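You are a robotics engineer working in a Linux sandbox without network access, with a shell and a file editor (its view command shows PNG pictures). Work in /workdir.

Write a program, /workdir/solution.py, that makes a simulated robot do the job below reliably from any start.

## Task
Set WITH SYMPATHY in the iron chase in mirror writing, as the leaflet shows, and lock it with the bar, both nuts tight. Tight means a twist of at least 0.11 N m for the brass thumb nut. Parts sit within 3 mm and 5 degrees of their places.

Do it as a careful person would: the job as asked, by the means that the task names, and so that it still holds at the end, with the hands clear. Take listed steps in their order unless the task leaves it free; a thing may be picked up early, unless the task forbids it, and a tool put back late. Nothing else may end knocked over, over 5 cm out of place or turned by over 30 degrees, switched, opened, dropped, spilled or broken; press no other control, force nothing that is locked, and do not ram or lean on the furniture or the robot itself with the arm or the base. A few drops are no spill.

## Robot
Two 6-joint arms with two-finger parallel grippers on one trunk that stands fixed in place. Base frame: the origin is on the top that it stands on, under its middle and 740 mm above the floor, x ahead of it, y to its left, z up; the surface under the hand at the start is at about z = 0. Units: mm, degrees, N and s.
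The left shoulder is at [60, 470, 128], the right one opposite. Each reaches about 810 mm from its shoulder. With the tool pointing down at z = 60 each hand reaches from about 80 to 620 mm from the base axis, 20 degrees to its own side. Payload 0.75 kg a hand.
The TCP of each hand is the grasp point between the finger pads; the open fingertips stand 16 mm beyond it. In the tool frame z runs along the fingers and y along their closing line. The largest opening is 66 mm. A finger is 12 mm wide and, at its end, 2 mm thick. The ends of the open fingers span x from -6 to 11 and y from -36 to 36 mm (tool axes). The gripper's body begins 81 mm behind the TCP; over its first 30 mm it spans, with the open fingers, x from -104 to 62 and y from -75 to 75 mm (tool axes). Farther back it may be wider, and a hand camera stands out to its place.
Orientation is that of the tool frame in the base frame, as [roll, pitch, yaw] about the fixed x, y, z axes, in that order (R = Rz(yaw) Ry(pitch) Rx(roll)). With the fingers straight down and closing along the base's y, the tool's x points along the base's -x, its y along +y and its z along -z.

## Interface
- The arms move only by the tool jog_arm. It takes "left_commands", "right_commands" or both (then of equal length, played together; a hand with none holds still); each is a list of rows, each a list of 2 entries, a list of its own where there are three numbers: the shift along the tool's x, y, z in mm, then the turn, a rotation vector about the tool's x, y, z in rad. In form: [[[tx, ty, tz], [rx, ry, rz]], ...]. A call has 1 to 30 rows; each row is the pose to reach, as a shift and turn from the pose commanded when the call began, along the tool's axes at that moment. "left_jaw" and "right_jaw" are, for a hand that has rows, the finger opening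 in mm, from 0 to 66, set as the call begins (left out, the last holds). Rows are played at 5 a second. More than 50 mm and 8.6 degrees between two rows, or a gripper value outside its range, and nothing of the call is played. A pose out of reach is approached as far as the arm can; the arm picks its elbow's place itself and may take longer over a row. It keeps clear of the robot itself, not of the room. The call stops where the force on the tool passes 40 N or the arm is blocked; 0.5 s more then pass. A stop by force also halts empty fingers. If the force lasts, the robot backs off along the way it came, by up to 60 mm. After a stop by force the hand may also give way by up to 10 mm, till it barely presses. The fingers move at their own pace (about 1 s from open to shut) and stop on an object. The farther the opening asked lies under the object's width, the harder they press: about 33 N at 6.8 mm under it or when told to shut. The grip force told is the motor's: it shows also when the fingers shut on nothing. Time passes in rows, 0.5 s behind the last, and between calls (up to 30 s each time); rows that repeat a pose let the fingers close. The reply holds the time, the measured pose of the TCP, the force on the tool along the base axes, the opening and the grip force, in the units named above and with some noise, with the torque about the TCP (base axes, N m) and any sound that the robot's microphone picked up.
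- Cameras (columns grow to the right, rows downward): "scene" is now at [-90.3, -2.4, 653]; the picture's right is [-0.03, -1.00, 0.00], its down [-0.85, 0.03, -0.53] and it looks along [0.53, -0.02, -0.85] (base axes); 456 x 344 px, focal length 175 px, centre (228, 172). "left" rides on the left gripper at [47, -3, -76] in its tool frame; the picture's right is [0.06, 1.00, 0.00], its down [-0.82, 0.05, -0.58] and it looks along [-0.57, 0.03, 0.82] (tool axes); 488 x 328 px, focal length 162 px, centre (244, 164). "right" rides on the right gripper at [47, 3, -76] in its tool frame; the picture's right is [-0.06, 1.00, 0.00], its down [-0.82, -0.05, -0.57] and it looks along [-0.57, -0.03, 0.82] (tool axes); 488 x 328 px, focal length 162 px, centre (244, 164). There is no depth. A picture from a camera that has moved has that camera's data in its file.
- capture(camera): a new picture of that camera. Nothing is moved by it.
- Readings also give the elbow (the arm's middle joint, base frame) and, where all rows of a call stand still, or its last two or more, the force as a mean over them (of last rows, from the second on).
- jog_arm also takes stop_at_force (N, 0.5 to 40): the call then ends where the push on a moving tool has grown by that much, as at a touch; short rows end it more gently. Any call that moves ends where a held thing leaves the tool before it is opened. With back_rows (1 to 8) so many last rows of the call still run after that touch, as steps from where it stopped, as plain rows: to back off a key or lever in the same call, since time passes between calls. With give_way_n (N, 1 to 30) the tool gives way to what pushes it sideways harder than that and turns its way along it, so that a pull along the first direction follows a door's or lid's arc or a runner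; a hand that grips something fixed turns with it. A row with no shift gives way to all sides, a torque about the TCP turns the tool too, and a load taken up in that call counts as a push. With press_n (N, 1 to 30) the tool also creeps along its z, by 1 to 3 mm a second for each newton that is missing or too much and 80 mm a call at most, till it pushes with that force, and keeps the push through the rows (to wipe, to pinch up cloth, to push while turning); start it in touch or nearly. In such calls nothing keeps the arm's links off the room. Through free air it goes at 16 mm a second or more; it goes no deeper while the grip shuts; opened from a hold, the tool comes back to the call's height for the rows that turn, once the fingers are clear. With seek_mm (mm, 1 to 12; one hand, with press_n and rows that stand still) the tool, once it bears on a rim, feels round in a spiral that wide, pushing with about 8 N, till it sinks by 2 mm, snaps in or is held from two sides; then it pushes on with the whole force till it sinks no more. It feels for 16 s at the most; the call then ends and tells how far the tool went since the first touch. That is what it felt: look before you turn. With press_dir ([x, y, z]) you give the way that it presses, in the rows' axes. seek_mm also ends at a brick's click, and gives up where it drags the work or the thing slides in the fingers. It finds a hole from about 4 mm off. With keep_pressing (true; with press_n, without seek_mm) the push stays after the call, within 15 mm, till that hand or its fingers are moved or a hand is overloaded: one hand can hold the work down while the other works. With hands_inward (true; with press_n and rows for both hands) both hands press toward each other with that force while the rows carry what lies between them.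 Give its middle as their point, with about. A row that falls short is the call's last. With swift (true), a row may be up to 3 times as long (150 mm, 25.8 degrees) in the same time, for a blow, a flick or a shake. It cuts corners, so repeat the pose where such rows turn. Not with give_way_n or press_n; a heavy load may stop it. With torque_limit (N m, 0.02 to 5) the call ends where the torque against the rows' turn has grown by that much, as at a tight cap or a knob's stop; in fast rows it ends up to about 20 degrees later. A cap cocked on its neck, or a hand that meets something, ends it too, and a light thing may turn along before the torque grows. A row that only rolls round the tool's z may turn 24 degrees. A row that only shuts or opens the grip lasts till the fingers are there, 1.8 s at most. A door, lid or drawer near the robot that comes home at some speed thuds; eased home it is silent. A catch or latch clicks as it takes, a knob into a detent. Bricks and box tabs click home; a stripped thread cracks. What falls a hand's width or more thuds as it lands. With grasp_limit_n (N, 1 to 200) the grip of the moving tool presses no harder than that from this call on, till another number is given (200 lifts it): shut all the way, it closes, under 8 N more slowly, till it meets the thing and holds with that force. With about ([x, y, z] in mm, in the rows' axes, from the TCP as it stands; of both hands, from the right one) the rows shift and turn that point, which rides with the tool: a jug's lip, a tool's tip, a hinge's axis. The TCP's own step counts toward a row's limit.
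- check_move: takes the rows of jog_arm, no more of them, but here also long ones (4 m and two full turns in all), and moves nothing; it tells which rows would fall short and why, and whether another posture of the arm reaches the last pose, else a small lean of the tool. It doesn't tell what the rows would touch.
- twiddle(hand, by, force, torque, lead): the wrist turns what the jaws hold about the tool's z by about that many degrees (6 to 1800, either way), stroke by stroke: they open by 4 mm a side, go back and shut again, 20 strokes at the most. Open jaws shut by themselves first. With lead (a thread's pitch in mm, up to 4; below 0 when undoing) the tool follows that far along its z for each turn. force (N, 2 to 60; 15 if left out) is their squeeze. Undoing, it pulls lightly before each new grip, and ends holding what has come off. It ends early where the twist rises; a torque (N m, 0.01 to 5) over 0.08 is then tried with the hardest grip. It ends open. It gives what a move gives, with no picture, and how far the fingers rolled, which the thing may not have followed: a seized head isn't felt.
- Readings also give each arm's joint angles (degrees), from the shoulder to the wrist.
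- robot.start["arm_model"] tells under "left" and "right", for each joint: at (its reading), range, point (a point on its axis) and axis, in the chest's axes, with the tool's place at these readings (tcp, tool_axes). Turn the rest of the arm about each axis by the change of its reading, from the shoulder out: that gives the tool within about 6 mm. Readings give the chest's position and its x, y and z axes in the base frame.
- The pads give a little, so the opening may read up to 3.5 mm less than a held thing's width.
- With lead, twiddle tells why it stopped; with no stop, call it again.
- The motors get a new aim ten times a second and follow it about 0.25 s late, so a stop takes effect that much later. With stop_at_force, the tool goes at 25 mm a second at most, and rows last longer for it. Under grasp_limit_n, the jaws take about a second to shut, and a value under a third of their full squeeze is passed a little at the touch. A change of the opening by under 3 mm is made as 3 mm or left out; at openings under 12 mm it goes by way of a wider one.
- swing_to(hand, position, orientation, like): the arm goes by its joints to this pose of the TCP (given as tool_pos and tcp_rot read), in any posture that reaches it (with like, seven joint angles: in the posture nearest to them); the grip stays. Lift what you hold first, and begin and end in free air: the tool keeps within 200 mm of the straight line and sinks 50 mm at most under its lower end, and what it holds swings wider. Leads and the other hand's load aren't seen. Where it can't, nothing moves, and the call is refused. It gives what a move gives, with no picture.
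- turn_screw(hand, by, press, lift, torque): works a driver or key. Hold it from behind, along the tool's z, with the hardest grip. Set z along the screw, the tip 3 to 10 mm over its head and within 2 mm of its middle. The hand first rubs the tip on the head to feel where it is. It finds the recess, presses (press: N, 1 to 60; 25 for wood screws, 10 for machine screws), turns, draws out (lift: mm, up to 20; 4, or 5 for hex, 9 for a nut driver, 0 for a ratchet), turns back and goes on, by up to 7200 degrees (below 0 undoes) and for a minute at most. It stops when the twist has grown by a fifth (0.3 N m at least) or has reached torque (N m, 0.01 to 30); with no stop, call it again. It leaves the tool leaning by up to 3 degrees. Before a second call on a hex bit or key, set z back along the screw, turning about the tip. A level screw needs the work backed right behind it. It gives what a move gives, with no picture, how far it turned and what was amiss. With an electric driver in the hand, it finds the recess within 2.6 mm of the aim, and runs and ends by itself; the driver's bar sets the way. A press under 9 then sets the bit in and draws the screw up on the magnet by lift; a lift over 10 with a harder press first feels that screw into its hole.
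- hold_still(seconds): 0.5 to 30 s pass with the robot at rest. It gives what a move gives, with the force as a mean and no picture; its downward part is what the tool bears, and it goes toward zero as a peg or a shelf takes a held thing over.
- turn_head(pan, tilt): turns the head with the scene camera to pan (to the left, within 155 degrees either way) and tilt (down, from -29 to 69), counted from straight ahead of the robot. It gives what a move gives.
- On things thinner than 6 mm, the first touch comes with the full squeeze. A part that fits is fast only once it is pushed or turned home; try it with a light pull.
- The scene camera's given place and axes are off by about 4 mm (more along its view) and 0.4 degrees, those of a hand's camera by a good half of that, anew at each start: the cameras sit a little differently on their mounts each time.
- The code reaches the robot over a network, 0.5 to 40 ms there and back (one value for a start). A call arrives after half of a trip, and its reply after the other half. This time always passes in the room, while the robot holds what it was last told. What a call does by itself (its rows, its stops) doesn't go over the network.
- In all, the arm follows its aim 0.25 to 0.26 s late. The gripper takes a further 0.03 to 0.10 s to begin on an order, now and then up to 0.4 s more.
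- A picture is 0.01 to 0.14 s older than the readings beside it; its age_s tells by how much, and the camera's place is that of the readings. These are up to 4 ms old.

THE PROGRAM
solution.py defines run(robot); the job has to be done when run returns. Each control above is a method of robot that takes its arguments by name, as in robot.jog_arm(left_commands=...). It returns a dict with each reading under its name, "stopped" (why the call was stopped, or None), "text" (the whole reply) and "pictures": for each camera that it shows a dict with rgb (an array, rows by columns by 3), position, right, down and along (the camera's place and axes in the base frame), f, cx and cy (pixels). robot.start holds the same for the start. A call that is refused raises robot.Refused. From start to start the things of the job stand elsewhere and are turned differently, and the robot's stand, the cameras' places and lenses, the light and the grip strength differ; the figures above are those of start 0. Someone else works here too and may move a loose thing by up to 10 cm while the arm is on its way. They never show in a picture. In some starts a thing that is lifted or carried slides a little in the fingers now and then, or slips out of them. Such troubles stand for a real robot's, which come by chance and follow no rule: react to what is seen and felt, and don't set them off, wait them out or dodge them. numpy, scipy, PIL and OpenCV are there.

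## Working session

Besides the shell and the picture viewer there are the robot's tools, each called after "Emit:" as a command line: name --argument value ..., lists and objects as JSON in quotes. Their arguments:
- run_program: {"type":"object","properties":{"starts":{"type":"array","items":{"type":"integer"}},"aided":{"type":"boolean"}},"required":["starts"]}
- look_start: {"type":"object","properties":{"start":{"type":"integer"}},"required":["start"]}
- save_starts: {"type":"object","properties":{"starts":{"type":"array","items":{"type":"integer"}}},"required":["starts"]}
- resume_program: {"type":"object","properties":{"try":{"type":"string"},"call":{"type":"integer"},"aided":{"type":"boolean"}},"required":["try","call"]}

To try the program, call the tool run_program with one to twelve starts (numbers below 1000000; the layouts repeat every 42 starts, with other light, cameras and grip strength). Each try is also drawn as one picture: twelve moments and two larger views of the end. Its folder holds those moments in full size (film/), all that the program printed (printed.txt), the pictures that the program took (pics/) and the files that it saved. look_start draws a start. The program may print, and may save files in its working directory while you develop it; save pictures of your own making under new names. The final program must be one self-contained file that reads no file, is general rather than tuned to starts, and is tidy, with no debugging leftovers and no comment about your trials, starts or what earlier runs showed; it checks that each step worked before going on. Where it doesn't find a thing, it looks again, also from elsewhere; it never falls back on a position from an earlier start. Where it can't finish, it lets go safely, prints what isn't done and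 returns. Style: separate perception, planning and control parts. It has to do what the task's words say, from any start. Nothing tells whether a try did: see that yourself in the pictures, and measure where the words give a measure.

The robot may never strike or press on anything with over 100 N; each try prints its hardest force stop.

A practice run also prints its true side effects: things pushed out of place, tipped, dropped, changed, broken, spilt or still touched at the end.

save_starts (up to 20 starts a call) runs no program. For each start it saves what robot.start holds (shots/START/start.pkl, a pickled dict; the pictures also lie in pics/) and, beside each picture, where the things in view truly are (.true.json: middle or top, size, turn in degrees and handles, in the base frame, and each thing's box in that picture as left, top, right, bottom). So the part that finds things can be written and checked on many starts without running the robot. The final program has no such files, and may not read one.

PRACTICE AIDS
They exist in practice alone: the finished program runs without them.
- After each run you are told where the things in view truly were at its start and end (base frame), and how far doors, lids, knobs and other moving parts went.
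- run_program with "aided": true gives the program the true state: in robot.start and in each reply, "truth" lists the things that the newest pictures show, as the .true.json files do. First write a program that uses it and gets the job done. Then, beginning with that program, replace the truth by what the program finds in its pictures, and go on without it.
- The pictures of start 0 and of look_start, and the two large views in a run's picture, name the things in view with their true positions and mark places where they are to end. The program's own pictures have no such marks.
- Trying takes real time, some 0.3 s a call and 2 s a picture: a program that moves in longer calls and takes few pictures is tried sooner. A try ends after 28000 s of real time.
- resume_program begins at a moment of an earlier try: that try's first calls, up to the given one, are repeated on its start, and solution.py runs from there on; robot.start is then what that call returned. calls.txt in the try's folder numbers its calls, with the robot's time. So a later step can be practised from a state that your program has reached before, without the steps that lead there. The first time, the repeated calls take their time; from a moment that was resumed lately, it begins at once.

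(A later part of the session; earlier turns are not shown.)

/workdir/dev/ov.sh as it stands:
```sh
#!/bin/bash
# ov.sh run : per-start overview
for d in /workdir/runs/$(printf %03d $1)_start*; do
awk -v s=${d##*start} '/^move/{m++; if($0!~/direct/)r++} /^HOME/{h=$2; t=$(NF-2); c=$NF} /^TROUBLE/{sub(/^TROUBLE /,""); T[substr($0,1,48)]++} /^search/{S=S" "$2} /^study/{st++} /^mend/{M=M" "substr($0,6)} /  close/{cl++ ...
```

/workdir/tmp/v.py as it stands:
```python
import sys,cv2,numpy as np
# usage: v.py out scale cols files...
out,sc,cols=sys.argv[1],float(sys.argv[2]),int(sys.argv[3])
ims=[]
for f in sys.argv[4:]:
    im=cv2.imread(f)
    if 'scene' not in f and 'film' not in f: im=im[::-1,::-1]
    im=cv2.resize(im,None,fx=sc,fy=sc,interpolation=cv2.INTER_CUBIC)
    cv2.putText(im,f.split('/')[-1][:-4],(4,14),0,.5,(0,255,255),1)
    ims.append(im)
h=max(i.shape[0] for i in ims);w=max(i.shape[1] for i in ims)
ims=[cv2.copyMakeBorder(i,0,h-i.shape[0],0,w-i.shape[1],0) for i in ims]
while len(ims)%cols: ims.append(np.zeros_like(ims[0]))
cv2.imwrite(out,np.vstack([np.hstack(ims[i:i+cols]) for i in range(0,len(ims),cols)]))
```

Emit:
run_program --starts '[3012,3013,3014,3015,3016,3017,3018,3019,3020,3021,3022,3023]' --aided true

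```text
start 3012: the program ran to its end; ended at 1140 s after 897 calls; force stops 0; side effects: none; picture: runs/046_start3012/film.png
truly, at the start (base frame, mm): iron chase middle [298.0, -15.0, 26.0], turned -90.0 degrees; butterfly block middle [255.0, -255.0, 23.0], turned -167.0 degrees; letter w block middle [329.0, 407.0, 12.0], turned -90.0 degrees; letter i block middle [409.0, -51.0, 23.0], turned -58.0 degrees; letter t block middle [296.0, 160.0, 23.0], turned -86.0 degrees; letter h block middle [165.0, -360.0, 12.0], turned 82.0 degrees; butterfly block middle [294.0, 310.0, 23.0], turned 22.0 degrees; letter s block middle [227.0, 162.0, 23.0], turned -104.0 degrees; letter y block middle [289.0, -343.0, 23.0], turned -68.0 degrees; letter m block middle [360.0, 148.0, 23.0], turned -53.0 degrees; letter p block middle [228.0, -205.0, 23.0], turned -77.0 degrees; letter a block middle [218.0, 354.0, 23.0], turned 171.0 degrees; letter t block middle [340.0, -406.0, 23.0], turned 90.0 degrees; letter h block middle [211.0, 206.0, 23.0], turned 155.0 degrees; letter y block middle [182.0, -138.0, 16.0], turned -74.0 degrees; spacing strip middle [442.0, 239.0, 18.0], turned 169.0 degrees
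truly, at the end (base frame, mm): iron chase middle [298.0, -15.0, 26.0], turned -90.0 degrees; butterfly block middle [335.0, -79.0, 29.0], turned -90.0 degrees; letter w block middle [335.0, -42.0, 29.0], turned -90.0 degrees; letter i block middle [335.0, -22.0, 29.0], turned -90.0 degrees; letter t block middle [335.0, -6.0, 29.0], turned -90.0 degrees; letter h block middle [292.0, 38.0, 29.0], turned -90.0 degrees; butterfly block middle [336.0, 48.0, 29.0], turned -90.0 degrees; letter s block middle [291.0, -92.0, 29.0], turned -90.0 degrees; letter y block middle [291.0, -72.0, 29.0], turned -90.0 degrees; letter m block middle [291.0, -48.0, 29.0], turned -90.0 degrees; letter p block middle [291.0, -25.0, 29.0], turned -90.0 degrees; letter a block middle [291.0, -3.0, 29.0], turned -90.0 degrees; letter t block middle [292.0, 18.0, 29.0], turned -90.0 degrees; letter h block middle [336.0, 14.0, 29.0], turned -90.0 degrees; letter y block middle [292.0, 60.0, 29.0], turned -90.0 degrees; spacing strip middle [269.0, -15.0, 24.0], turned -90.0 degrees
Set and locked.

start 3013: the program ran to its end; ended at 956 s after 746 calls; force stops 0; side effects: none; picture: runs/046_start3013/film.png
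truly, at the start (base frame, mm): iron chase middle [298.0, -15.0, 26.0], turned -90.0 degrees; butterfly block middle [209.0, -163.0, 23.0], turned -104.0 degrees; letter w block middle [245.0, 274.0, 23.0], turned -91.0 degrees; letter i block middle [287.0, -156.0, 23.0], turned -170.0 degrees; letter t block middle [206.0, 82.0, 23.0], turned 171.0 degrees; letter h block middle [159.0, -328.0, 12.0], turned 155.0 degrees; butterfly block middle [156.0, 305.0, 12.0], turned -125.0 degrees; letter s block middle [293.0, 141.0, 23.0], turned -90.0 degrees; letter y block middle [428.0, -356.0, 23.0], turned -147.0 degrees; letter m block middle [203.0, 158.0, 23.0], turned -176.0 degrees; letter p block middle [155.0, -382.0, 12.0], turned 156.0 degrees; letter a block middle [233.0, 362.0, 23.0], turned 44.0 degrees; letter t block middle [503.0, -286.0, 10.0], turned -154.0 degrees; letter h block middle [245.0, 207.0, 23.0], turned -82.0 degrees; letter y block middle [266.0, -329.0, 23.0], turned 45.0 degrees; spacing strip middle [417.0, 294.0, 18.0], turned 49.0 degrees
truly, at the end (base frame, mm): iron chase middle [297.0, -15.0, 26.0], turned -90.0 degrees; butterfly block middle [335.0, -79.0, 29.0], turned -90.0 degrees; letter w block middle [335.0, -43.0, 29.0], turned -90.0 degrees; letter i block middle [335.0, -22.0, 29.0], turned 90.0 degrees; letter t block middle [335.0, -7.0, 29.0], turned -90.0 degrees; letter h block middle [291.0, 37.0, 29.0], turned -90.0 degrees; butterfly block middle [335.0, 47.0, 29.0], turned -90.0 degrees; letter s block middle [291.0, -93.0, 29.0], turned -90.0 degrees; letter y block middle [291.0, -73.0, 29.0], turned -90.0 degrees; letter m block middle [291.0, -49.0, 29.0], turned -90.0 degrees; letter p block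 middle [291.0, -26.0, 29.0], turned -90.0 degrees; letter a block middle [291.0, -4.0, 29.0], turned -90.0 degrees; letter t block middle [291.0, 17.0, 29.0], turned -90.0 degrees; letter h block middle [335.0, 14.0, 29.0], turned -90.0 degrees; letter y block middle [291.0, 59.0, 29.0], turned -90.0 degrees; spacing strip middle [269.0, -16.0, 24.0], turned 90.0 degrees
Set and locked.

start 3014: the program ran to its end; ended at 1075 s after 886 calls; force stops 0; side effects: none; picture: runs/046_start3014/film.png
truly, at the start (base frame, mm): iron chase middle [297.0, 35.0, 26.0], turned -90.0 degrees; butterfly block middle [181.0, -29.0, 18.0], turned -51.0 degrees; letter w block middle [214.0, 340.0, 23.0], turned -157.0 degrees; letter i block middle [277.0, -112.0, 23.0], turned -153.0 degrees; letter t block middle [316.0, 275.0, 23.0], turned 72.0 degrees; letter h block middle [155.0, -366.0, 12.0], turned -92.0 degrees; butterfly block middle [228.0, 450.0, 17.0], turned 0.0 degrees; letter s block middle [318.0, 169.0, 23.0], turned -119.0 degrees; letter y block middle [478.0, -232.0, 23.0], turned 111.0 degrees; letter m block middle [422.0, 269.0, 23.0], turned -82.0 degrees; letter p block middle [253.0, -351.0, 23.0], turned 126.0 degrees; letter a block middle [163.0, 349.0, 12.0], turned 71.0 degrees; letter t block middle [355.0, -360.0, 23.0], turned 123.0 degrees; letter h block middle [296.0, 216.0, 23.0], turned -47.0 degrees; letter y block middle [181.0, -149.0, 12.0], turned 120.0 degrees; spacing strip middle [394.0, 399.0, 18.0], turned -28.0 degrees
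truly, at the end (base frame, mm): iron chase middle [298.0, 35.0, 26.0], turned -90.0 degrees; butterfly block middle [335.0, -29.0, 29.0], turned -90.0 degrees; letter w block middle [335.0, 7.0, 29.0], turned -90.0 degrees; letter i block middle [335.0, 28.0, 29.0], turned 90.0 degrees; letter t block middle [335.0, 43.0, 29.0], turned -90.0 degrees; letter h block middle [291.0, 88.0, 29.0], turned -90.0 degrees; butterfly block middle [335.0, 97.0, 29.0], turned -90.0 degrees; letter s block middle [291.0, -43.0, 29.0], turned -90.0 degrees; letter y block middle [291.0, -23.0, 29.0], turned -90.0 degrees; letter m block middle [291.0, 1.0, 29.0], turned -90.0 degrees; letter p block middle [291.0, 24.0, 29.0], turned -90.0 degrees; letter a block middle [291.0, 46.0, 29.0], turned -90.0 degrees; letter t block middle [291.0, 67.0, 29.0], turned -90.0 degrees; letter h block middle [335.0, 64.0, 29.0], turned -90.0 degrees; letter y block middle [291.0, 109.0, 29.0], turned -90.0 degrees; spacing strip middle [313.0, 34.0, 24.0], turned 90.0 degrees
Set and locked.

start 3015: the program ran to its end; ended at 1081 s after 858 calls; force stops 0; side effects: none; picture: runs/046_start3015/film.png
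truly, at the start (base frame, mm): iron chase middle [297.0, 35.0, 26.0], turned -90.0 degrees; butterfly block middle [155.0, -166.0, 12.0], turned 7.0 degrees; letter w block middle [294.0, 331.0, 23.0], turned -170.0 degrees; letter i block middle [457.0, -6.0, 23.0], turned 57.0 degrees; letter t block middle [365.0, 238.0, 23.0], turned 11.0 degrees; letter h block middle [147.0, -96.0, 12.0], turned -150.0 degrees; butterfly block middle [298.0, 447.0, 19.0], turned 55.0 degrees; letter s block middle [389.0, 174.0, 23.0], turned 80.0 degrees; letter y block middle [450.0, -301.0, 23.0], turned -40.0 degrees; letter m block middle [315.0, 257.0, 23.0], turned -93.0 degrees; letter p block middle [155.0, -213.0, 12.0], turned 96.0 degrees; letter a block middle [175.0, 376.0, 12.0], turned 45.0 degrees; letter t block middle [353.0, -195.0, 23.0], turned -95.0 degrees; letter h block middle [249.0, 162.0, 23.0], turned 81.0 degrees; letter y block middle [150.0, -268.0, 12.0], turned 62.0 degrees; spacing strip middle [438.0, 333.0, 18.0], turned -30.0 degrees
truly, at the end (base frame, mm): iron chase middle [298.0, 35.0, 26.0], turned -90.0 degrees; butterfly block middle [336.0, 97.0, 29.0], turned -90.0 degrees; letter w block middle [336.0, 7.0, 29.0], turned -90.0 degrees; letter i block middle [336.0, 28.0, 29.0], turned 90.0 degrees; letter t block middle [336.0, 43.0, 29.0], turned -90.0 degrees; letter h block middle [292.0, 87.0, 29.0], turned -90.0 degrees; butterfly block middle [336.0, -30.0, 29.0], turned -90.0 degrees; letter s block middle [292.0, -43.0, 29.0], turned -90.0 degrees; letter y block middle [292.0, -23.0, 29.0], turned -90.0 degrees; letter m block middle [292.0, 1.0, 29.0], turned -90.0 degrees; letter p block middle [292.0, 24.0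, 29.0], turned -90.0 degrees; letter a block middle [292.0, 46.0, 29.0], turned -90.0 degrees; letter t block middle [292.0, 67.0, 29.0], turned -90.0 degrees; letter h block middle [336.0, 64.0, 29.0], turned -90.0 degrees; letter y block middle [292.0, 109.0, 29.0], turned -90.0 degrees; spacing strip middle [314.0, 34.0, 24.0], turned 90.0 degrees
Set and locked.

start 3016: the program ran to its end; ended at 1085 s after 840 calls; force stops 0; side effects: none; picture: runs/046_start3016/film.png
truly, at the start (base frame, mm): iron chase middle [298.0, -15.0, 26.0], turned -90.0 degrees; butterfly block middle [174.0, -373.0, 12.0], turned -170.0 degrees; letter w block middle [345.0, 363.0, 23.0], turned 145.0 degrees; letter i block middle [363.0, -165.0, 23.0], turned 56.0 degrees; letter t block middle [423.0, 222.0, 23.0], turned -108.0 degrees; letter h block middle [180.0, -53.0, 12.0], turned 41.0 degrees; butterfly block middle [310.0, 303.0, 23.0], turned -12.0 degrees; letter s block middle [226.0, 117.0, 23.0], turned 173.0 degrees; letter y block middle [389.0, -271.0, 23.0], turned 51.0 degrees; letter m block middle [329.0, 234.0, 23.0], turned -137.0 degrees; letter p block middle [175.0, -249.0, 12.0], turned 173.0 degrees; letter a block middle [180.0, 335.0, 12.0], turned 125.0 degrees; letter t block middle [342.0, -271.0, 23.0], turned 29.0 degrees; letter h block middle [174.0, 229.0, 11.0], turned -160.0 degrees; letter y block middle [169.0, -312.0, 12.0], turned -156.0 degrees; spacing strip middle [460.0, 287.0, 18.0], turned 171.0 degrees
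truly, at the end (base frame, mm): iron chase middle [298.0, -15.0, 26.0], turned -90.0 degrees; butterfly block middle [335.0, 48.0, 29.0], turned -90.0 degrees; letter w block middle [335.0, -42.0, 29.0], turned -90.0 degrees; letter i block middle [335.0, -22.0, 29.0], turned -90.0 degrees; letter t block middle [335.0, -6.0, 29.0], turned -90.0 degrees; letter h block middle [335.0, 15.0, 29.0], turned -90.0 degrees; butterfly block middle [335.0, -79.0, 29.0], turned -90.0 degrees; letter s block middle [291.0, -92.0, 29.0], turned -90.0 degrees; letter y block middle [291.0, -72.0, 29.0], turned -90.0 degrees; letter m block middle [291.0, -48.0, 29.0], turned -90.0 degrees; letter p block middle [291.0, -25.0, 29.0], turned -90.0 degrees; letter a block middle [291.0, -3.0, 29.0], turned -90.0 degrees; letter t block middle [291.0, 18.0, 29.0], turned -90.0 degrees; letter h block middle [291.0, 38.0, 29.0], turned -90.0 degrees; letter y block middle [291.0, 60.0, 29.0], turned -90.0 degrees; spacing strip middle [269.0, -15.0, 24.0], turned -90.0 degrees
Set and locked.

start 3017: the program ran to its end; ended at 1061 s after 816 calls; force stops 0; side effects: none; picture: runs/046_start3017/film.png
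truly, at the start (base frame, mm): iron chase middle [298.0, 135.0, 26.0], turned -90.0 degrees; butterfly block middle [248.0, -134.0, 23.0], turned 125.0 degrees; letter w block middle [342.0, 500.0, 23.0], turned 109.0 degrees; letter i block middle [465.0, 138.0, 23.0], turned 33.0 degrees; letter t block middle [335.0, 270.0, 23.0], turned -9.0 degrees; letter h block middle [173.0, -202.0, 12.0], turned 145.0 degrees; butterfly block middle [177.0, 507.0, 12.0], turned -90.0 degrees; letter s block middle [215.0, 301.0, 23.0], turned 107.0 degrees; letter y block middle [373.0, -119.0, 23.0], turned -125.0 degrees; letter m block middle [422.0, 328.0, 23.0], turned -51.0 degrees; letter p block middle [167.0, -250.0, 12.0], turned 10.0 degrees; letter a block middle [313.0, 561.0, 12.0], turned -101.0 degrees; letter t block middle [368.0, -168.0, 23.0], turned 28.0 degrees; letter h block middle [245.0, 357.0, 23.0], turned -82.0 degrees; letter y block middle [259.0, -216.0, 23.0], turned -10.0 degrees; spacing strip middle [446.0, 400.0, 18.0], turned 8.0 degrees
truly, at the end (base frame, mm): iron chase middle [298.0, 134.0, 26.0], turned -90.0 degrees; butterfly block middle [335.0, 70.0, 29.0], turned -90.0 degrees; letter w block middle [335.0, 107.0, 29.0], turned -90.0 degrees; letter i block middle [336.0, 127.0, 29.0], turned -90.0 degrees; letter t block middle [336.0, 143.0, 29.0], turned -90.0 degrees; letter h block middle [292.0, 188.0, 29.0], turned -90.0 degrees; butterfly block middle [336.0, 198.0, 29.0], turned -90.0 degrees; letter s block middle [291.0, 57.0, 29.0], turned -90.0 degrees; letter y block middle [292.0, 209.0, 29.0], turned -90.0 degrees; letter m block middle [291.0, 101.0, 29.0], turned -90.0 degrees; letter p block middle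 [291.0, 124.0, 29.0], turned -90.0 degrees; letter a block middle [291.0, 146.0, 29.0], turned -90.0 degrees; letter t block middle [291.0, 167.0, 29.0], turned -90.0 degrees; letter h block middle [336.0, 164.0, 29.0], turned -90.0 degrees; letter y block middle [291.0, 77.0, 29.0], turned -90.0 degrees; spacing strip middle [313.0, 134.0, 24.0], turned 90.0 degrees
Set and locked.

start 3018: the program ran to its end; ended at 1157 s after 968 calls; force stops 0; side effects: none; picture: runs/046_start3018/film.png
truly, at the start (base frame, mm): iron chase middle [298.0, -15.0, 26.0], turned -90.0 degrees; butterfly block middle [213.0, -171.0, 23.0], turned -121.0 degrees; letter w block middle [185.0, 272.0, 17.0], turned -87.0 degrees; letter i block middle [470.0, -15.0, 23.0], turned 51.0 degrees; letter t block middle [258.0, 123.0, 23.0], turned -123.0 degrees; letter h block middle [171.0, 8.0, 11.0], turned -32.0 degrees; butterfly block middle [292.0, 411.0, 12.0], turned 155.0 degrees; letter s block middle [182.0, 198.0, 9.0], turned 32.0 degrees; letter y block middle [343.0, -324.0, 23.0], turned -94.0 degrees; letter m block middle [213.0, 130.0, 23.0], turned 89.0 degrees; letter p block middle [164.0, -375.0, 12.0], turned 96.0 degrees; letter a block middle [174.0, 358.0, 15.0], turned 111.0 degrees; letter t block middle [315.0, -383.0, 23.0], turned -154.0 degrees; letter h block middle [190.0, 79.0, 19.0], turned -44.0 degrees; letter y block middle [175.0, -226.0, 12.0], turned -93.0 degrees; spacing strip middle [458.0, 341.0, 18.0], turned 112.0 degrees
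truly, at the end (base frame, mm): iron chase middle [298.0, -15.0, 26.0], turned -90.0 degrees; butterfly block middle [335.0, -79.0, 29.0], turned -90.0 degrees; letter w block middle [335.0, -43.0, 29.0], turned -90.0 degrees; letter i block middle [335.0, -22.0, 29.0], turned 90.0 degrees; letter t block middle [291.0, 17.0, 29.0], turned -90.0 degrees; letter h block middle [291.0, 37.0, 29.0], turned -90.0 degrees; butterfly block middle [335.0, 47.0, 29.0], turned -90.0 degrees; letter s block middle [291.0, -93.0, 29.0], turned -90.0 degrees; letter y block middle [291.0, 60.0, 29.0], turned -90.0 degrees; letter m block middle [291.0, -49.0, 29.0], turned -90.0 degrees; letter p block middle [291.0, -26.0, 29.0], turned -90.0 degrees; letter a block middle [291.0, -4.0, 29.0], turned -90.0 degrees; letter t block middle [335.0, -7.0, 29.0], turned -90.0 degrees; letter h block middle [335.0, 14.0, 29.0], turned -90.0 degrees; letter y block middle [291.0, -73.0, 29.0], turned -90.0 degrees; spacing strip middle [269.0, -16.0, 24.0], turned -90.0 degrees
Set and locked.

start 3019: the program ran to its end; ended at 957 s after 744 calls; force stops 0; side effects: none; picture: runs/046_start3019/film.png
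truly, at the start (base frame, mm): iron chase middle [284.0, -77.0, 26.0], turned -78.0 degrees; butterfly block middle [157.0, -291.0, 12.0], turned -114.0 degrees; letter w block middle [170.0, 229.0, 12.0], turned 142.0 degrees; letter i block middle [430.0, -213.0, 23.0], turned 140.0 degrees; letter t block middle [419.0, 105.0, 23.0], turned 156.0 degrees; letter h block middle [217.0, -248.0, 23.0], turned 49.0 degrees; butterfly block middle [251.0, 322.0, 23.0], turned 6.0 degrees; letter s block middle [300.0, 129.0, 23.0], turned -113.0 degrees; letter y block middle [414.0, -288.0, 23.0], turned 23.0 degrees; letter m block middle [272.0, 201.0, 23.0], turned 82.0 degrees; letter p block middle [166.0, -65.0, 12.0], turned 46.0 degrees; letter a block middle [176.0, 317.0, 12.0], turned -152.0 degrees; letter t block middle [460.0, -349.0, 23.0], turned -50.0 degrees; letter h block middle [369.0, 77.0, 23.0], turned 140.0 degrees; letter y block middle [178.0, -358.0, 12.0], turned -155.0 degrees; spacing strip middle [458.0, 195.0, 18.0], turned -3.0 degrees
truly, at the end (base frame, mm): iron chase middle [284.0, -77.0, 26.0], turned -78.0 degrees; butterfly block middle [334.0, -132.0, 29.0], turned -78.0 degrees; letter w block middle [326.0, -96.0, 29.0], turned -78.0 degrees; letter t block middle [271.0, -46.0, 29.0], turned -78.0 degrees; letter h block middle [315.0, -40.0, 29.0], turned -78.0 degrees; butterfly block middle [308.0, -7.0, 29.0], turned -78.0 degrees; letter s block middle [293.0, -153.0, 29.0], turned -78.0 degrees; letter y block middle [290.0, -134.0, 29.0], turned -78.0 degrees; letter m block middle [285.0, -111.0, 29.0], turned -78.0 degrees; letter p block middle [280.0, -88.0, 29.0], turned -78.0 degrees; letter a block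 middle [275.0, -67.0, 29.0], turned -78.0 degrees; letter t block middle [319.0, -60.0, 29.0], turned -78.0 degrees; letter h block middle [267.0, -26.0, 29.0], turned -78.0 degrees; letter y block middle [262.0, -5.0, 29.0], turned -78.0 degrees; spacing strip middle [256.0, -82.0, 24.0], turned -78.0 degrees; spacing strip middle [299.0, -73.0, 24.0], turned 102.0 degrees
Set and locked.

start 3020: the program ran to its end; ended at 1037 s after 829 calls; force stops 0; side effects: none; picture: runs/046_start3020/film.png
truly, at the start (base frame, mm): iron chase middle [298.0, 135.0, 26.0], turned -90.0 degrees; butterfly block middle [171.0, 121.0, 12.0], turned 137.0 degrees; letter w block middle [209.0, 421.0, 23.0], turned 114.0 degrees; letter i block middle [466.0, -64.0, 23.0], turned -78.0 degrees; letter t block middle [432.0, 297.0, 23.0], turned -13.0 degrees; letter h block middle [204.0, 63.0, 23.0], turned -91.0 degrees; butterfly block middle [271.0, 470.0, 23.0], turned -169.0 degrees; letter s block middle [254.0, 332.0, 23.0], turned 90.0 degrees; letter y block middle [321.0, -228.0, 23.0], turned -125.0 degrees; letter m block middle [373.0, 301.0, 23.0], turned -129.0 degrees; letter p block middle [179.0, -48.0, 10.0], turned -1.0 degrees; letter a block middle [227.0, 564.0, 12.0], turned 123.0 degrees; letter t block middle [366.0, -92.0, 23.0], turned -141.0 degrees; letter h block middle [241.0, 374.0, 23.0], turned -76.0 degrees; letter y block middle [250.0, -261.0, 23.0], turned 34.0 degrees; spacing strip middle [417.0, 487.0, 18.0], turned -38.0 degrees
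truly, at the end (base frame, mm): iron chase middle [296.0, 135.0, 26.0], turned -91.0 degrees; butterfly block middle [334.0, 197.0, 29.0], turned -91.0 degrees; letter w block middle [333.0, 107.0, 29.0], turned -91.0 degrees; letter i block middle [333.0, 128.0, 29.0], turned -91.0 degrees; letter t block middle [334.0, 143.0, 29.0], turned -91.0 degrees; letter h block middle [290.0, 188.0, 29.0], turned -91.0 degrees; butterfly block middle [333.0, 71.0, 29.0], turned -91.0 degrees; letter s block middle [288.0, 58.0, 29.0], turned -91.0 degrees; letter y block middle [291.0, 210.0, 29.0], turned -91.0 degrees; letter m block middle [289.0, 102.0, 29.0], turned -91.0 degrees; letter p block middle [289.0, 125.0, 29.0], turned -91.0 degrees; letter a block middle [290.0, 147.0, 29.0], turned -91.0 degrees; letter t block middle [290.0, 168.0, 29.0], turned -91.0 degrees; letter h block middle [334.0, 164.0, 29.0], turned -91.0 degrees; letter y block middle [289.0, 78.0, 29.0], turned -91.0 degrees; spacing strip middle [312.0, 134.0, 24.0], turned 89.0 degrees
Set and locked.

start 3021: the program ran to its end; ended at 1033 s after 802 calls; force stops 0; side effects: none; picture: runs/046_start3021/film.png
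truly, at the start (base frame, mm): iron chase middle [297.0, 135.0, 26.0], turned -90.0 degrees; butterfly block middle [225.0, -98.0, 23.0], turned 34.0 degrees; letter w block middle [183.0, 397.0, 16.0], turned 3.0 degrees; letter i block middle [420.0, 3.0, 23.0], turned 167.0 degrees; letter t block middle [261.0, 303.0, 23.0], turned 29.0 degrees; letter h block middle [167.0, -259.0, 12.0], turned 126.0 degrees; butterfly block middle [254.0, 554.0, 18.0], turned -137.0 degrees; letter s block middle [406.0, 372.0, 23.0], turned 40.0 degrees; letter y block middle [441.0, -226.0, 23.0], turned 39.0 degrees; letter m block middle [312.0, 338.0, 23.0], turned 25.0 degrees; letter p block middle [275.0, -190.0, 23.0], turned 140.0 degrees; letter a block middle [182.0, 523.0, 17.0], turned -101.0 degrees; letter t block middle [422.0, -149.0, 23.0], turned -81.0 degrees; letter h block middle [263.0, 368.0, 23.0], turned -3.0 degrees; letter y block middle [202.0, 35.0, 23.0], turned 178.0 degrees; spacing strip middle [446.0, 478.0, 18.0], turned 49.0 degrees
truly, at the end (base frame, mm): iron chase middle [298.0, 135.0, 26.0], turned -90.0 degrees; butterfly block middle [335.0, 198.0, 29.0], turned -90.0 degrees; letter w block middle [335.0, 107.0, 29.0], turned -90.0 degrees; letter i block middle [335.0, 128.0, 29.0], turned 90.0 degrees; letter t block middle [335.0, 143.0, 29.0], turned -90.0 degrees; letter h block middle [291.0, 189.0, 29.0], turned -90.0 degrees; butterfly block middle [335.0, 71.0, 29.0], turned -90.0 degrees; letter s block middle [291.0, 57.0, 29.0], turned -90.0 degrees; letter y block middle [291.0, 210.0, 29.0], turned -90.0 degrees; letter m block middle [291.0, 101.0, 29.0], turned -90.0 degrees; letter p block middle [291.0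, 125.0, 29.0], turned -90.0 degrees; letter a block middle [291.0, 147.0, 29.0], turned -90.0 degrees; letter t block middle [291.0, 168.0, 29.0], turned -90.0 degrees; letter h block middle [335.0, 164.0, 29.0], turned -90.0 degrees; letter y block middle [291.0, 77.0, 29.0], turned -90.0 degrees; spacing strip middle [313.0, 134.0, 24.0], turned 90.0 degrees
Set and locked.

start 3022: the program ran to its end; ended at 1056 s after 814 calls; force stops 0; side effects: none; picture: runs/046_start3022/film.png
truly, at the start (base frame, mm): iron chase middle [297.0, 135.0, 26.0], turned -90.0 degrees; butterfly block middle [233.0, -63.0, 23.0], turned 68.0 degrees; letter w block middle [185.0, 428.0, 18.0], turned -133.0 degrees; letter i block middle [467.0, 181.0, 23.0], turned -125.0 degrees; letter t block middle [427.0, 249.0, 23.0], turned 175.0 degrees; letter h block middle [186.0, 84.0, 18.0], turned 111.0 degrees; butterfly block middle [315.0, 524.0, 23.0], turned -152.0 degrees; letter s block middle [172.0, 310.0, 15.0], turned 102.0 degrees; letter y block middle [416.0, -254.0, 23.0], turned -177.0 degrees; letter m block middle [329.0, 344.0, 23.0], turned 33.0 degrees; letter p block middle [210.0, -7.0, 23.0], turned -121.0 degrees; letter a block middle [239.0, 560.0, 12.0], turned -126.0 degrees; letter t block middle [292.0, -114.0, 23.0], turned 0.0 degrees; letter h block middle [253.0, 302.0, 23.0], turned -146.0 degrees; letter y block middle [166.0, -148.0, 12.0], turned 95.0 degrees; spacing strip middle [415.0, 461.0, 18.0], turned -81.0 degrees
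truly, at the end (base frame, mm): iron chase middle [298.0, 135.0, 26.0], turned -90.0 degrees; butterfly block middle [335.0, 197.0, 29.0], turned -90.0 degrees; letter w block middle [335.0, 108.0, 29.0], turned -90.0 degrees; letter i block middle [335.0, 128.0, 29.0], turned 90.0 degrees; letter t block middle [335.0, 144.0, 29.0], turned -90.0 degrees; letter h block middle [291.0, 188.0, 29.0], turned -90.0 degrees; butterfly block middle [335.0, 71.0, 29.0], turned -90.0 degrees; letter s block middle [291.0, 58.0, 29.0], turned -90.0 degrees; letter y block middle [291.0, 78.0, 29.0], turned -90.0 degrees; letter m block middle [291.0, 102.0, 29.0], turned -90.0 degrees; letter p block middle [291.0, 125.0, 29.0], turned -90.0 degrees; letter a block middle [291.0, 147.0, 29.0], turned -90.0 degrees; letter t block middle [291.0, 168.0, 29.0], turned -90.0 degrees; letter h block middle [335.0, 164.0, 29.0], turned -90.0 degrees; letter y block middle [291.0, 210.0, 29.0], turned -90.0 degrees; spacing strip middle [313.0, 134.0, 24.0], turned 90.0 degrees
Set and locked.

start 3023: the program ran to its end; ended at 1392 s after 1058 calls; force stops 0; side effects: none; picture: runs/046_start3023/film.png
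truly, at the start (base frame, mm): iron chase middle [298.0, 35.0, 26.0], turned -90.0 degrees; butterfly block middle [185.0, -143.0, 18.0], turned 67.0 degrees; letter w block middle [245.0, 324.0, 23.0], turned -91.0 degrees; letter i block middle [363.0, -94.0, 23.0], turned 31.0 degrees; letter t block middle [213.0, 202.0, 23.0], turned -127.0 degrees; letter h block middle [250.0, -198.0, 23.0], turned 152.0 degrees; butterfly block middle [170.0, 368.0, 12.0], turned 112.0 degrees; letter s block middle [174.0, 99.0, 15.0], turned 107.0 degrees; letter y block middle [396.0, -342.0, 23.0], turned -108.0 degrees; letter m block middle [300.0, 309.0, 23.0], turned 162.0 degrees; letter p block middle [170.0, -95.0, 10.0], turned -164.0 degrees; letter a block middle [293.0, 463.0, 12.0], turned 42.0 degrees; letter t block middle [305.0, -344.0, 23.0], turned 130.0 degrees; letter h block middle [289.0, 233.0, 23.0], turned 140.0 degrees; letter y block middle [269.0, -124.0, 23.0], turned -147.0 degrees; spacing strip middle [446.0, 351.0, 18.0], turned -52.0 degrees
truly, at the end (base frame, mm): iron chase middle [298.0, 34.0, 26.0], turned -90.0 degrees; butterfly block middle [336.0, 98.0, 29.0], turned -90.0 degrees; letter w block middle [336.0, 7.0, 29.0], turned -90.0 degrees; letter i block middle [336.0, 27.0, 29.0], turned 90.0 degrees; letter t block middle [336.0, 43.0, 29.0], turned -90.0 degrees; letter h block middle [292.0, 88.0, 29.0], turned -90.0 degrees; butterfly block middle [336.0, -30.0, 29.0], turned -90.0 degrees; letter s block middle [292.0, -43.0, 29.0], turned -90.0 degrees; letter y block middle [292.0, -24.0, 29.0], turned -90.0 degrees; letter m block middle [292.0, 0.0, 29.0], turned -90.0 degrees; letter p block middle [292.0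, 24.0, 29.0], turned -90.0 degrees; letter a block middle [292.0, 46.0, 29.0], turned -90.0 degrees; letter t block middle [292.0, 67.0, 29.0], turned -90.0 degrees; letter h block middle [336.0, 63.0, 29.0], turned -90.0 degrees; letter y block middle [291.0, 109.0, 29.0], turned -90.0 degrees; spacing strip middle [314.0, 33.0, 24.0], turned 90.0 degrees
Set and locked.
```

```bash
cd /workdir && dev/ov.sh 46; ls runs/046_start3019 runs/046_start3019/film; ls runs/046_start3019/pics | tail -8
```

```text
3012 L30 home=18 t=1129 cpu=41 moves=20 relays=1 studies=1 close=0 pecks=17 mend [] search[]
3013 L31 home=18 t=941 cpu=33 moves=22 relays=3 studies=1 close=0 pecks=3 mend [] search[]
3014 L32 home=18 t=1064 cpu=42 moves=24 relays=4 studies=2 close=0 pecks=8 mend [] [] search[]
3015 L33 home=18 t=1071 cpu=39 moves=24 relays=3 studies=1 close=0 pecks=5 mend [] search[ H] | 1x the H was not where it had been seen | 1x the fingers did not get round a part
3016 L34 home=18 t=1071 cpu=38 moves=24 relays=3 studies=3 close=0 pecks=5 mend [15] [] search[ W] | 1x the grip on the W failed | 1x the W was not where it had been seen
3017 L35 home=18 t=1050 cpu=39 moves=25 relays=5 studies=1 close=0 pecks=4 mend [] search[ butterfly] | 1x the butterfly was not where it had been seen
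3018 L36 home=18 t=1143 cpu=44 moves=30 relays=11 studies=5 close=0 pecks=4 mend [] search[] | 1x the fingers did not get round a part
3019 L37 home=18 t=941 cpu=33 moves=22 relays=0 studies=1 close=0 pecks=5 mend [] [] search[ W] | 1x the grip on the W failed | 1x the bar does not go down | 1x the W was not where it had been seen
3020 L38 home=18 t=1027 cpu=37 moves=24 relays=5 studies=2 close=0 pecks=4 mend [] search[]
3021 L39 home=18 t=1023 cpu=37 moves=25 relays=5 studies=0 close=0 pecks=3 mend [] [] search[] | 1x the P met something on its way
3022 L40 home=18 t=1044 cpu=38 moves=25 relays=6 studies=4 close=0 pecks=3 mend [] search[]
3023 L41 home=18 t=1381 cpu=54 moves=29 relays=10 studies=13 close=0 pecks=10 mend [] [15] [] search[ S Y] | 1x the S was not where it had been seen | 1x the Y was not where it had been seen
runs/046_start3019:
calls.txt
dev.txt
film
film.png
log.pkl
pics
printed.txt
solution.py

runs/046_start3019/film:
00_0s.png
01_30s.png
02_71s.png
03_121s.png
04_172s.png
05_239s.png
06_329s.png
07_455s.png
08_593s.png
09_732s.png
10_855s.png
11_957s.png
792_left.json
792_left.png
795_right.json
795_right.png
797_right.json
797_right.png
800_right.json
800_right.png
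```

View /workdir/runs/046_start3019/film.png

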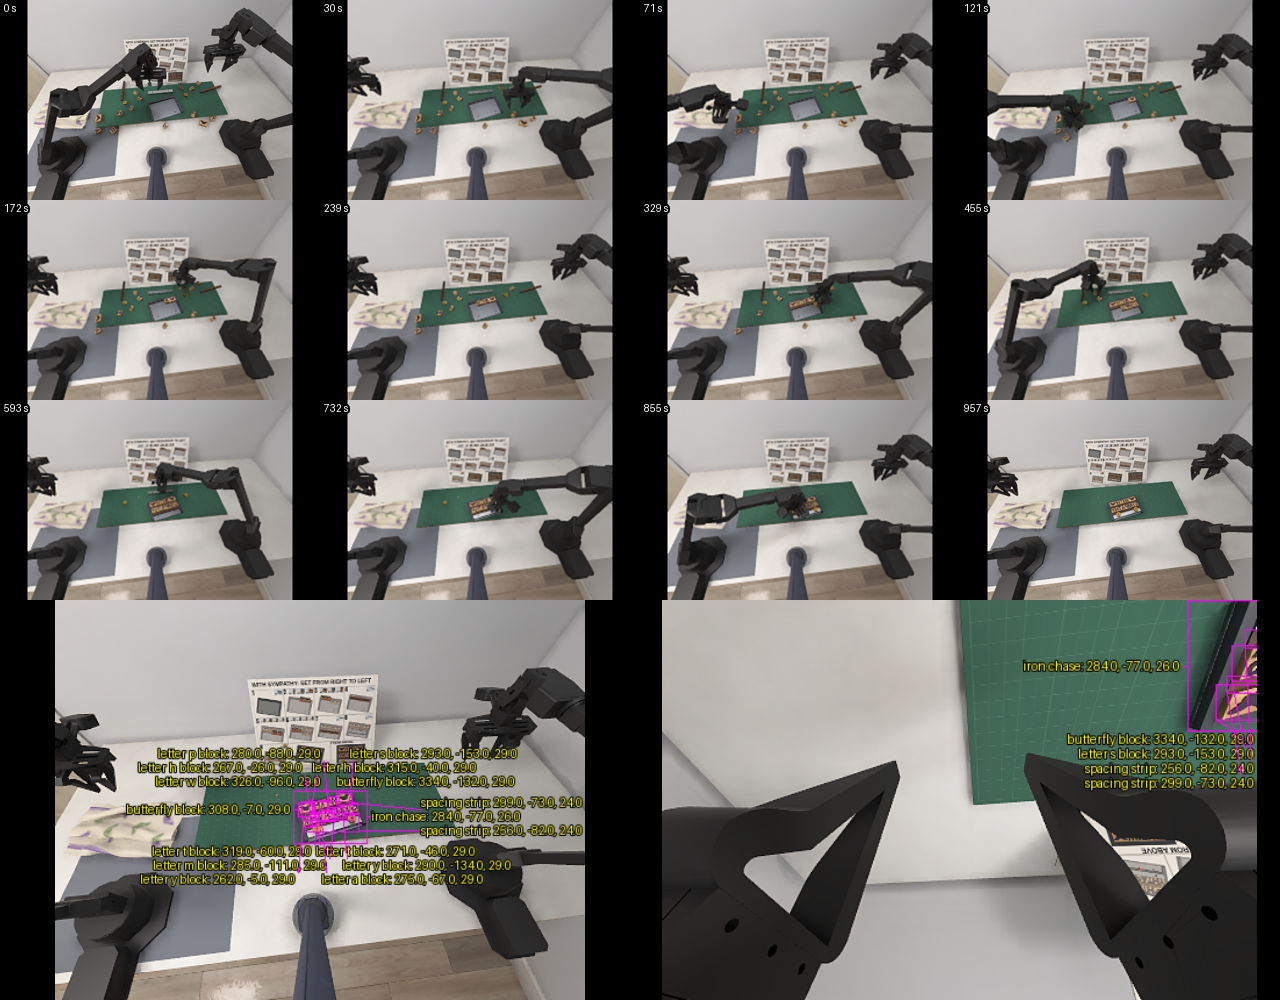

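```bash
cd /workdir && python3 tmp/v.py tmp/o.png 1.3 2 runs/046_start3019/pics/792_left.png runs/046_start3019/pics/795_right.png runs/046_start3019/pics/797_right.png runs/046_start3019/pics/800_right.png
```

```text
(no output)
```

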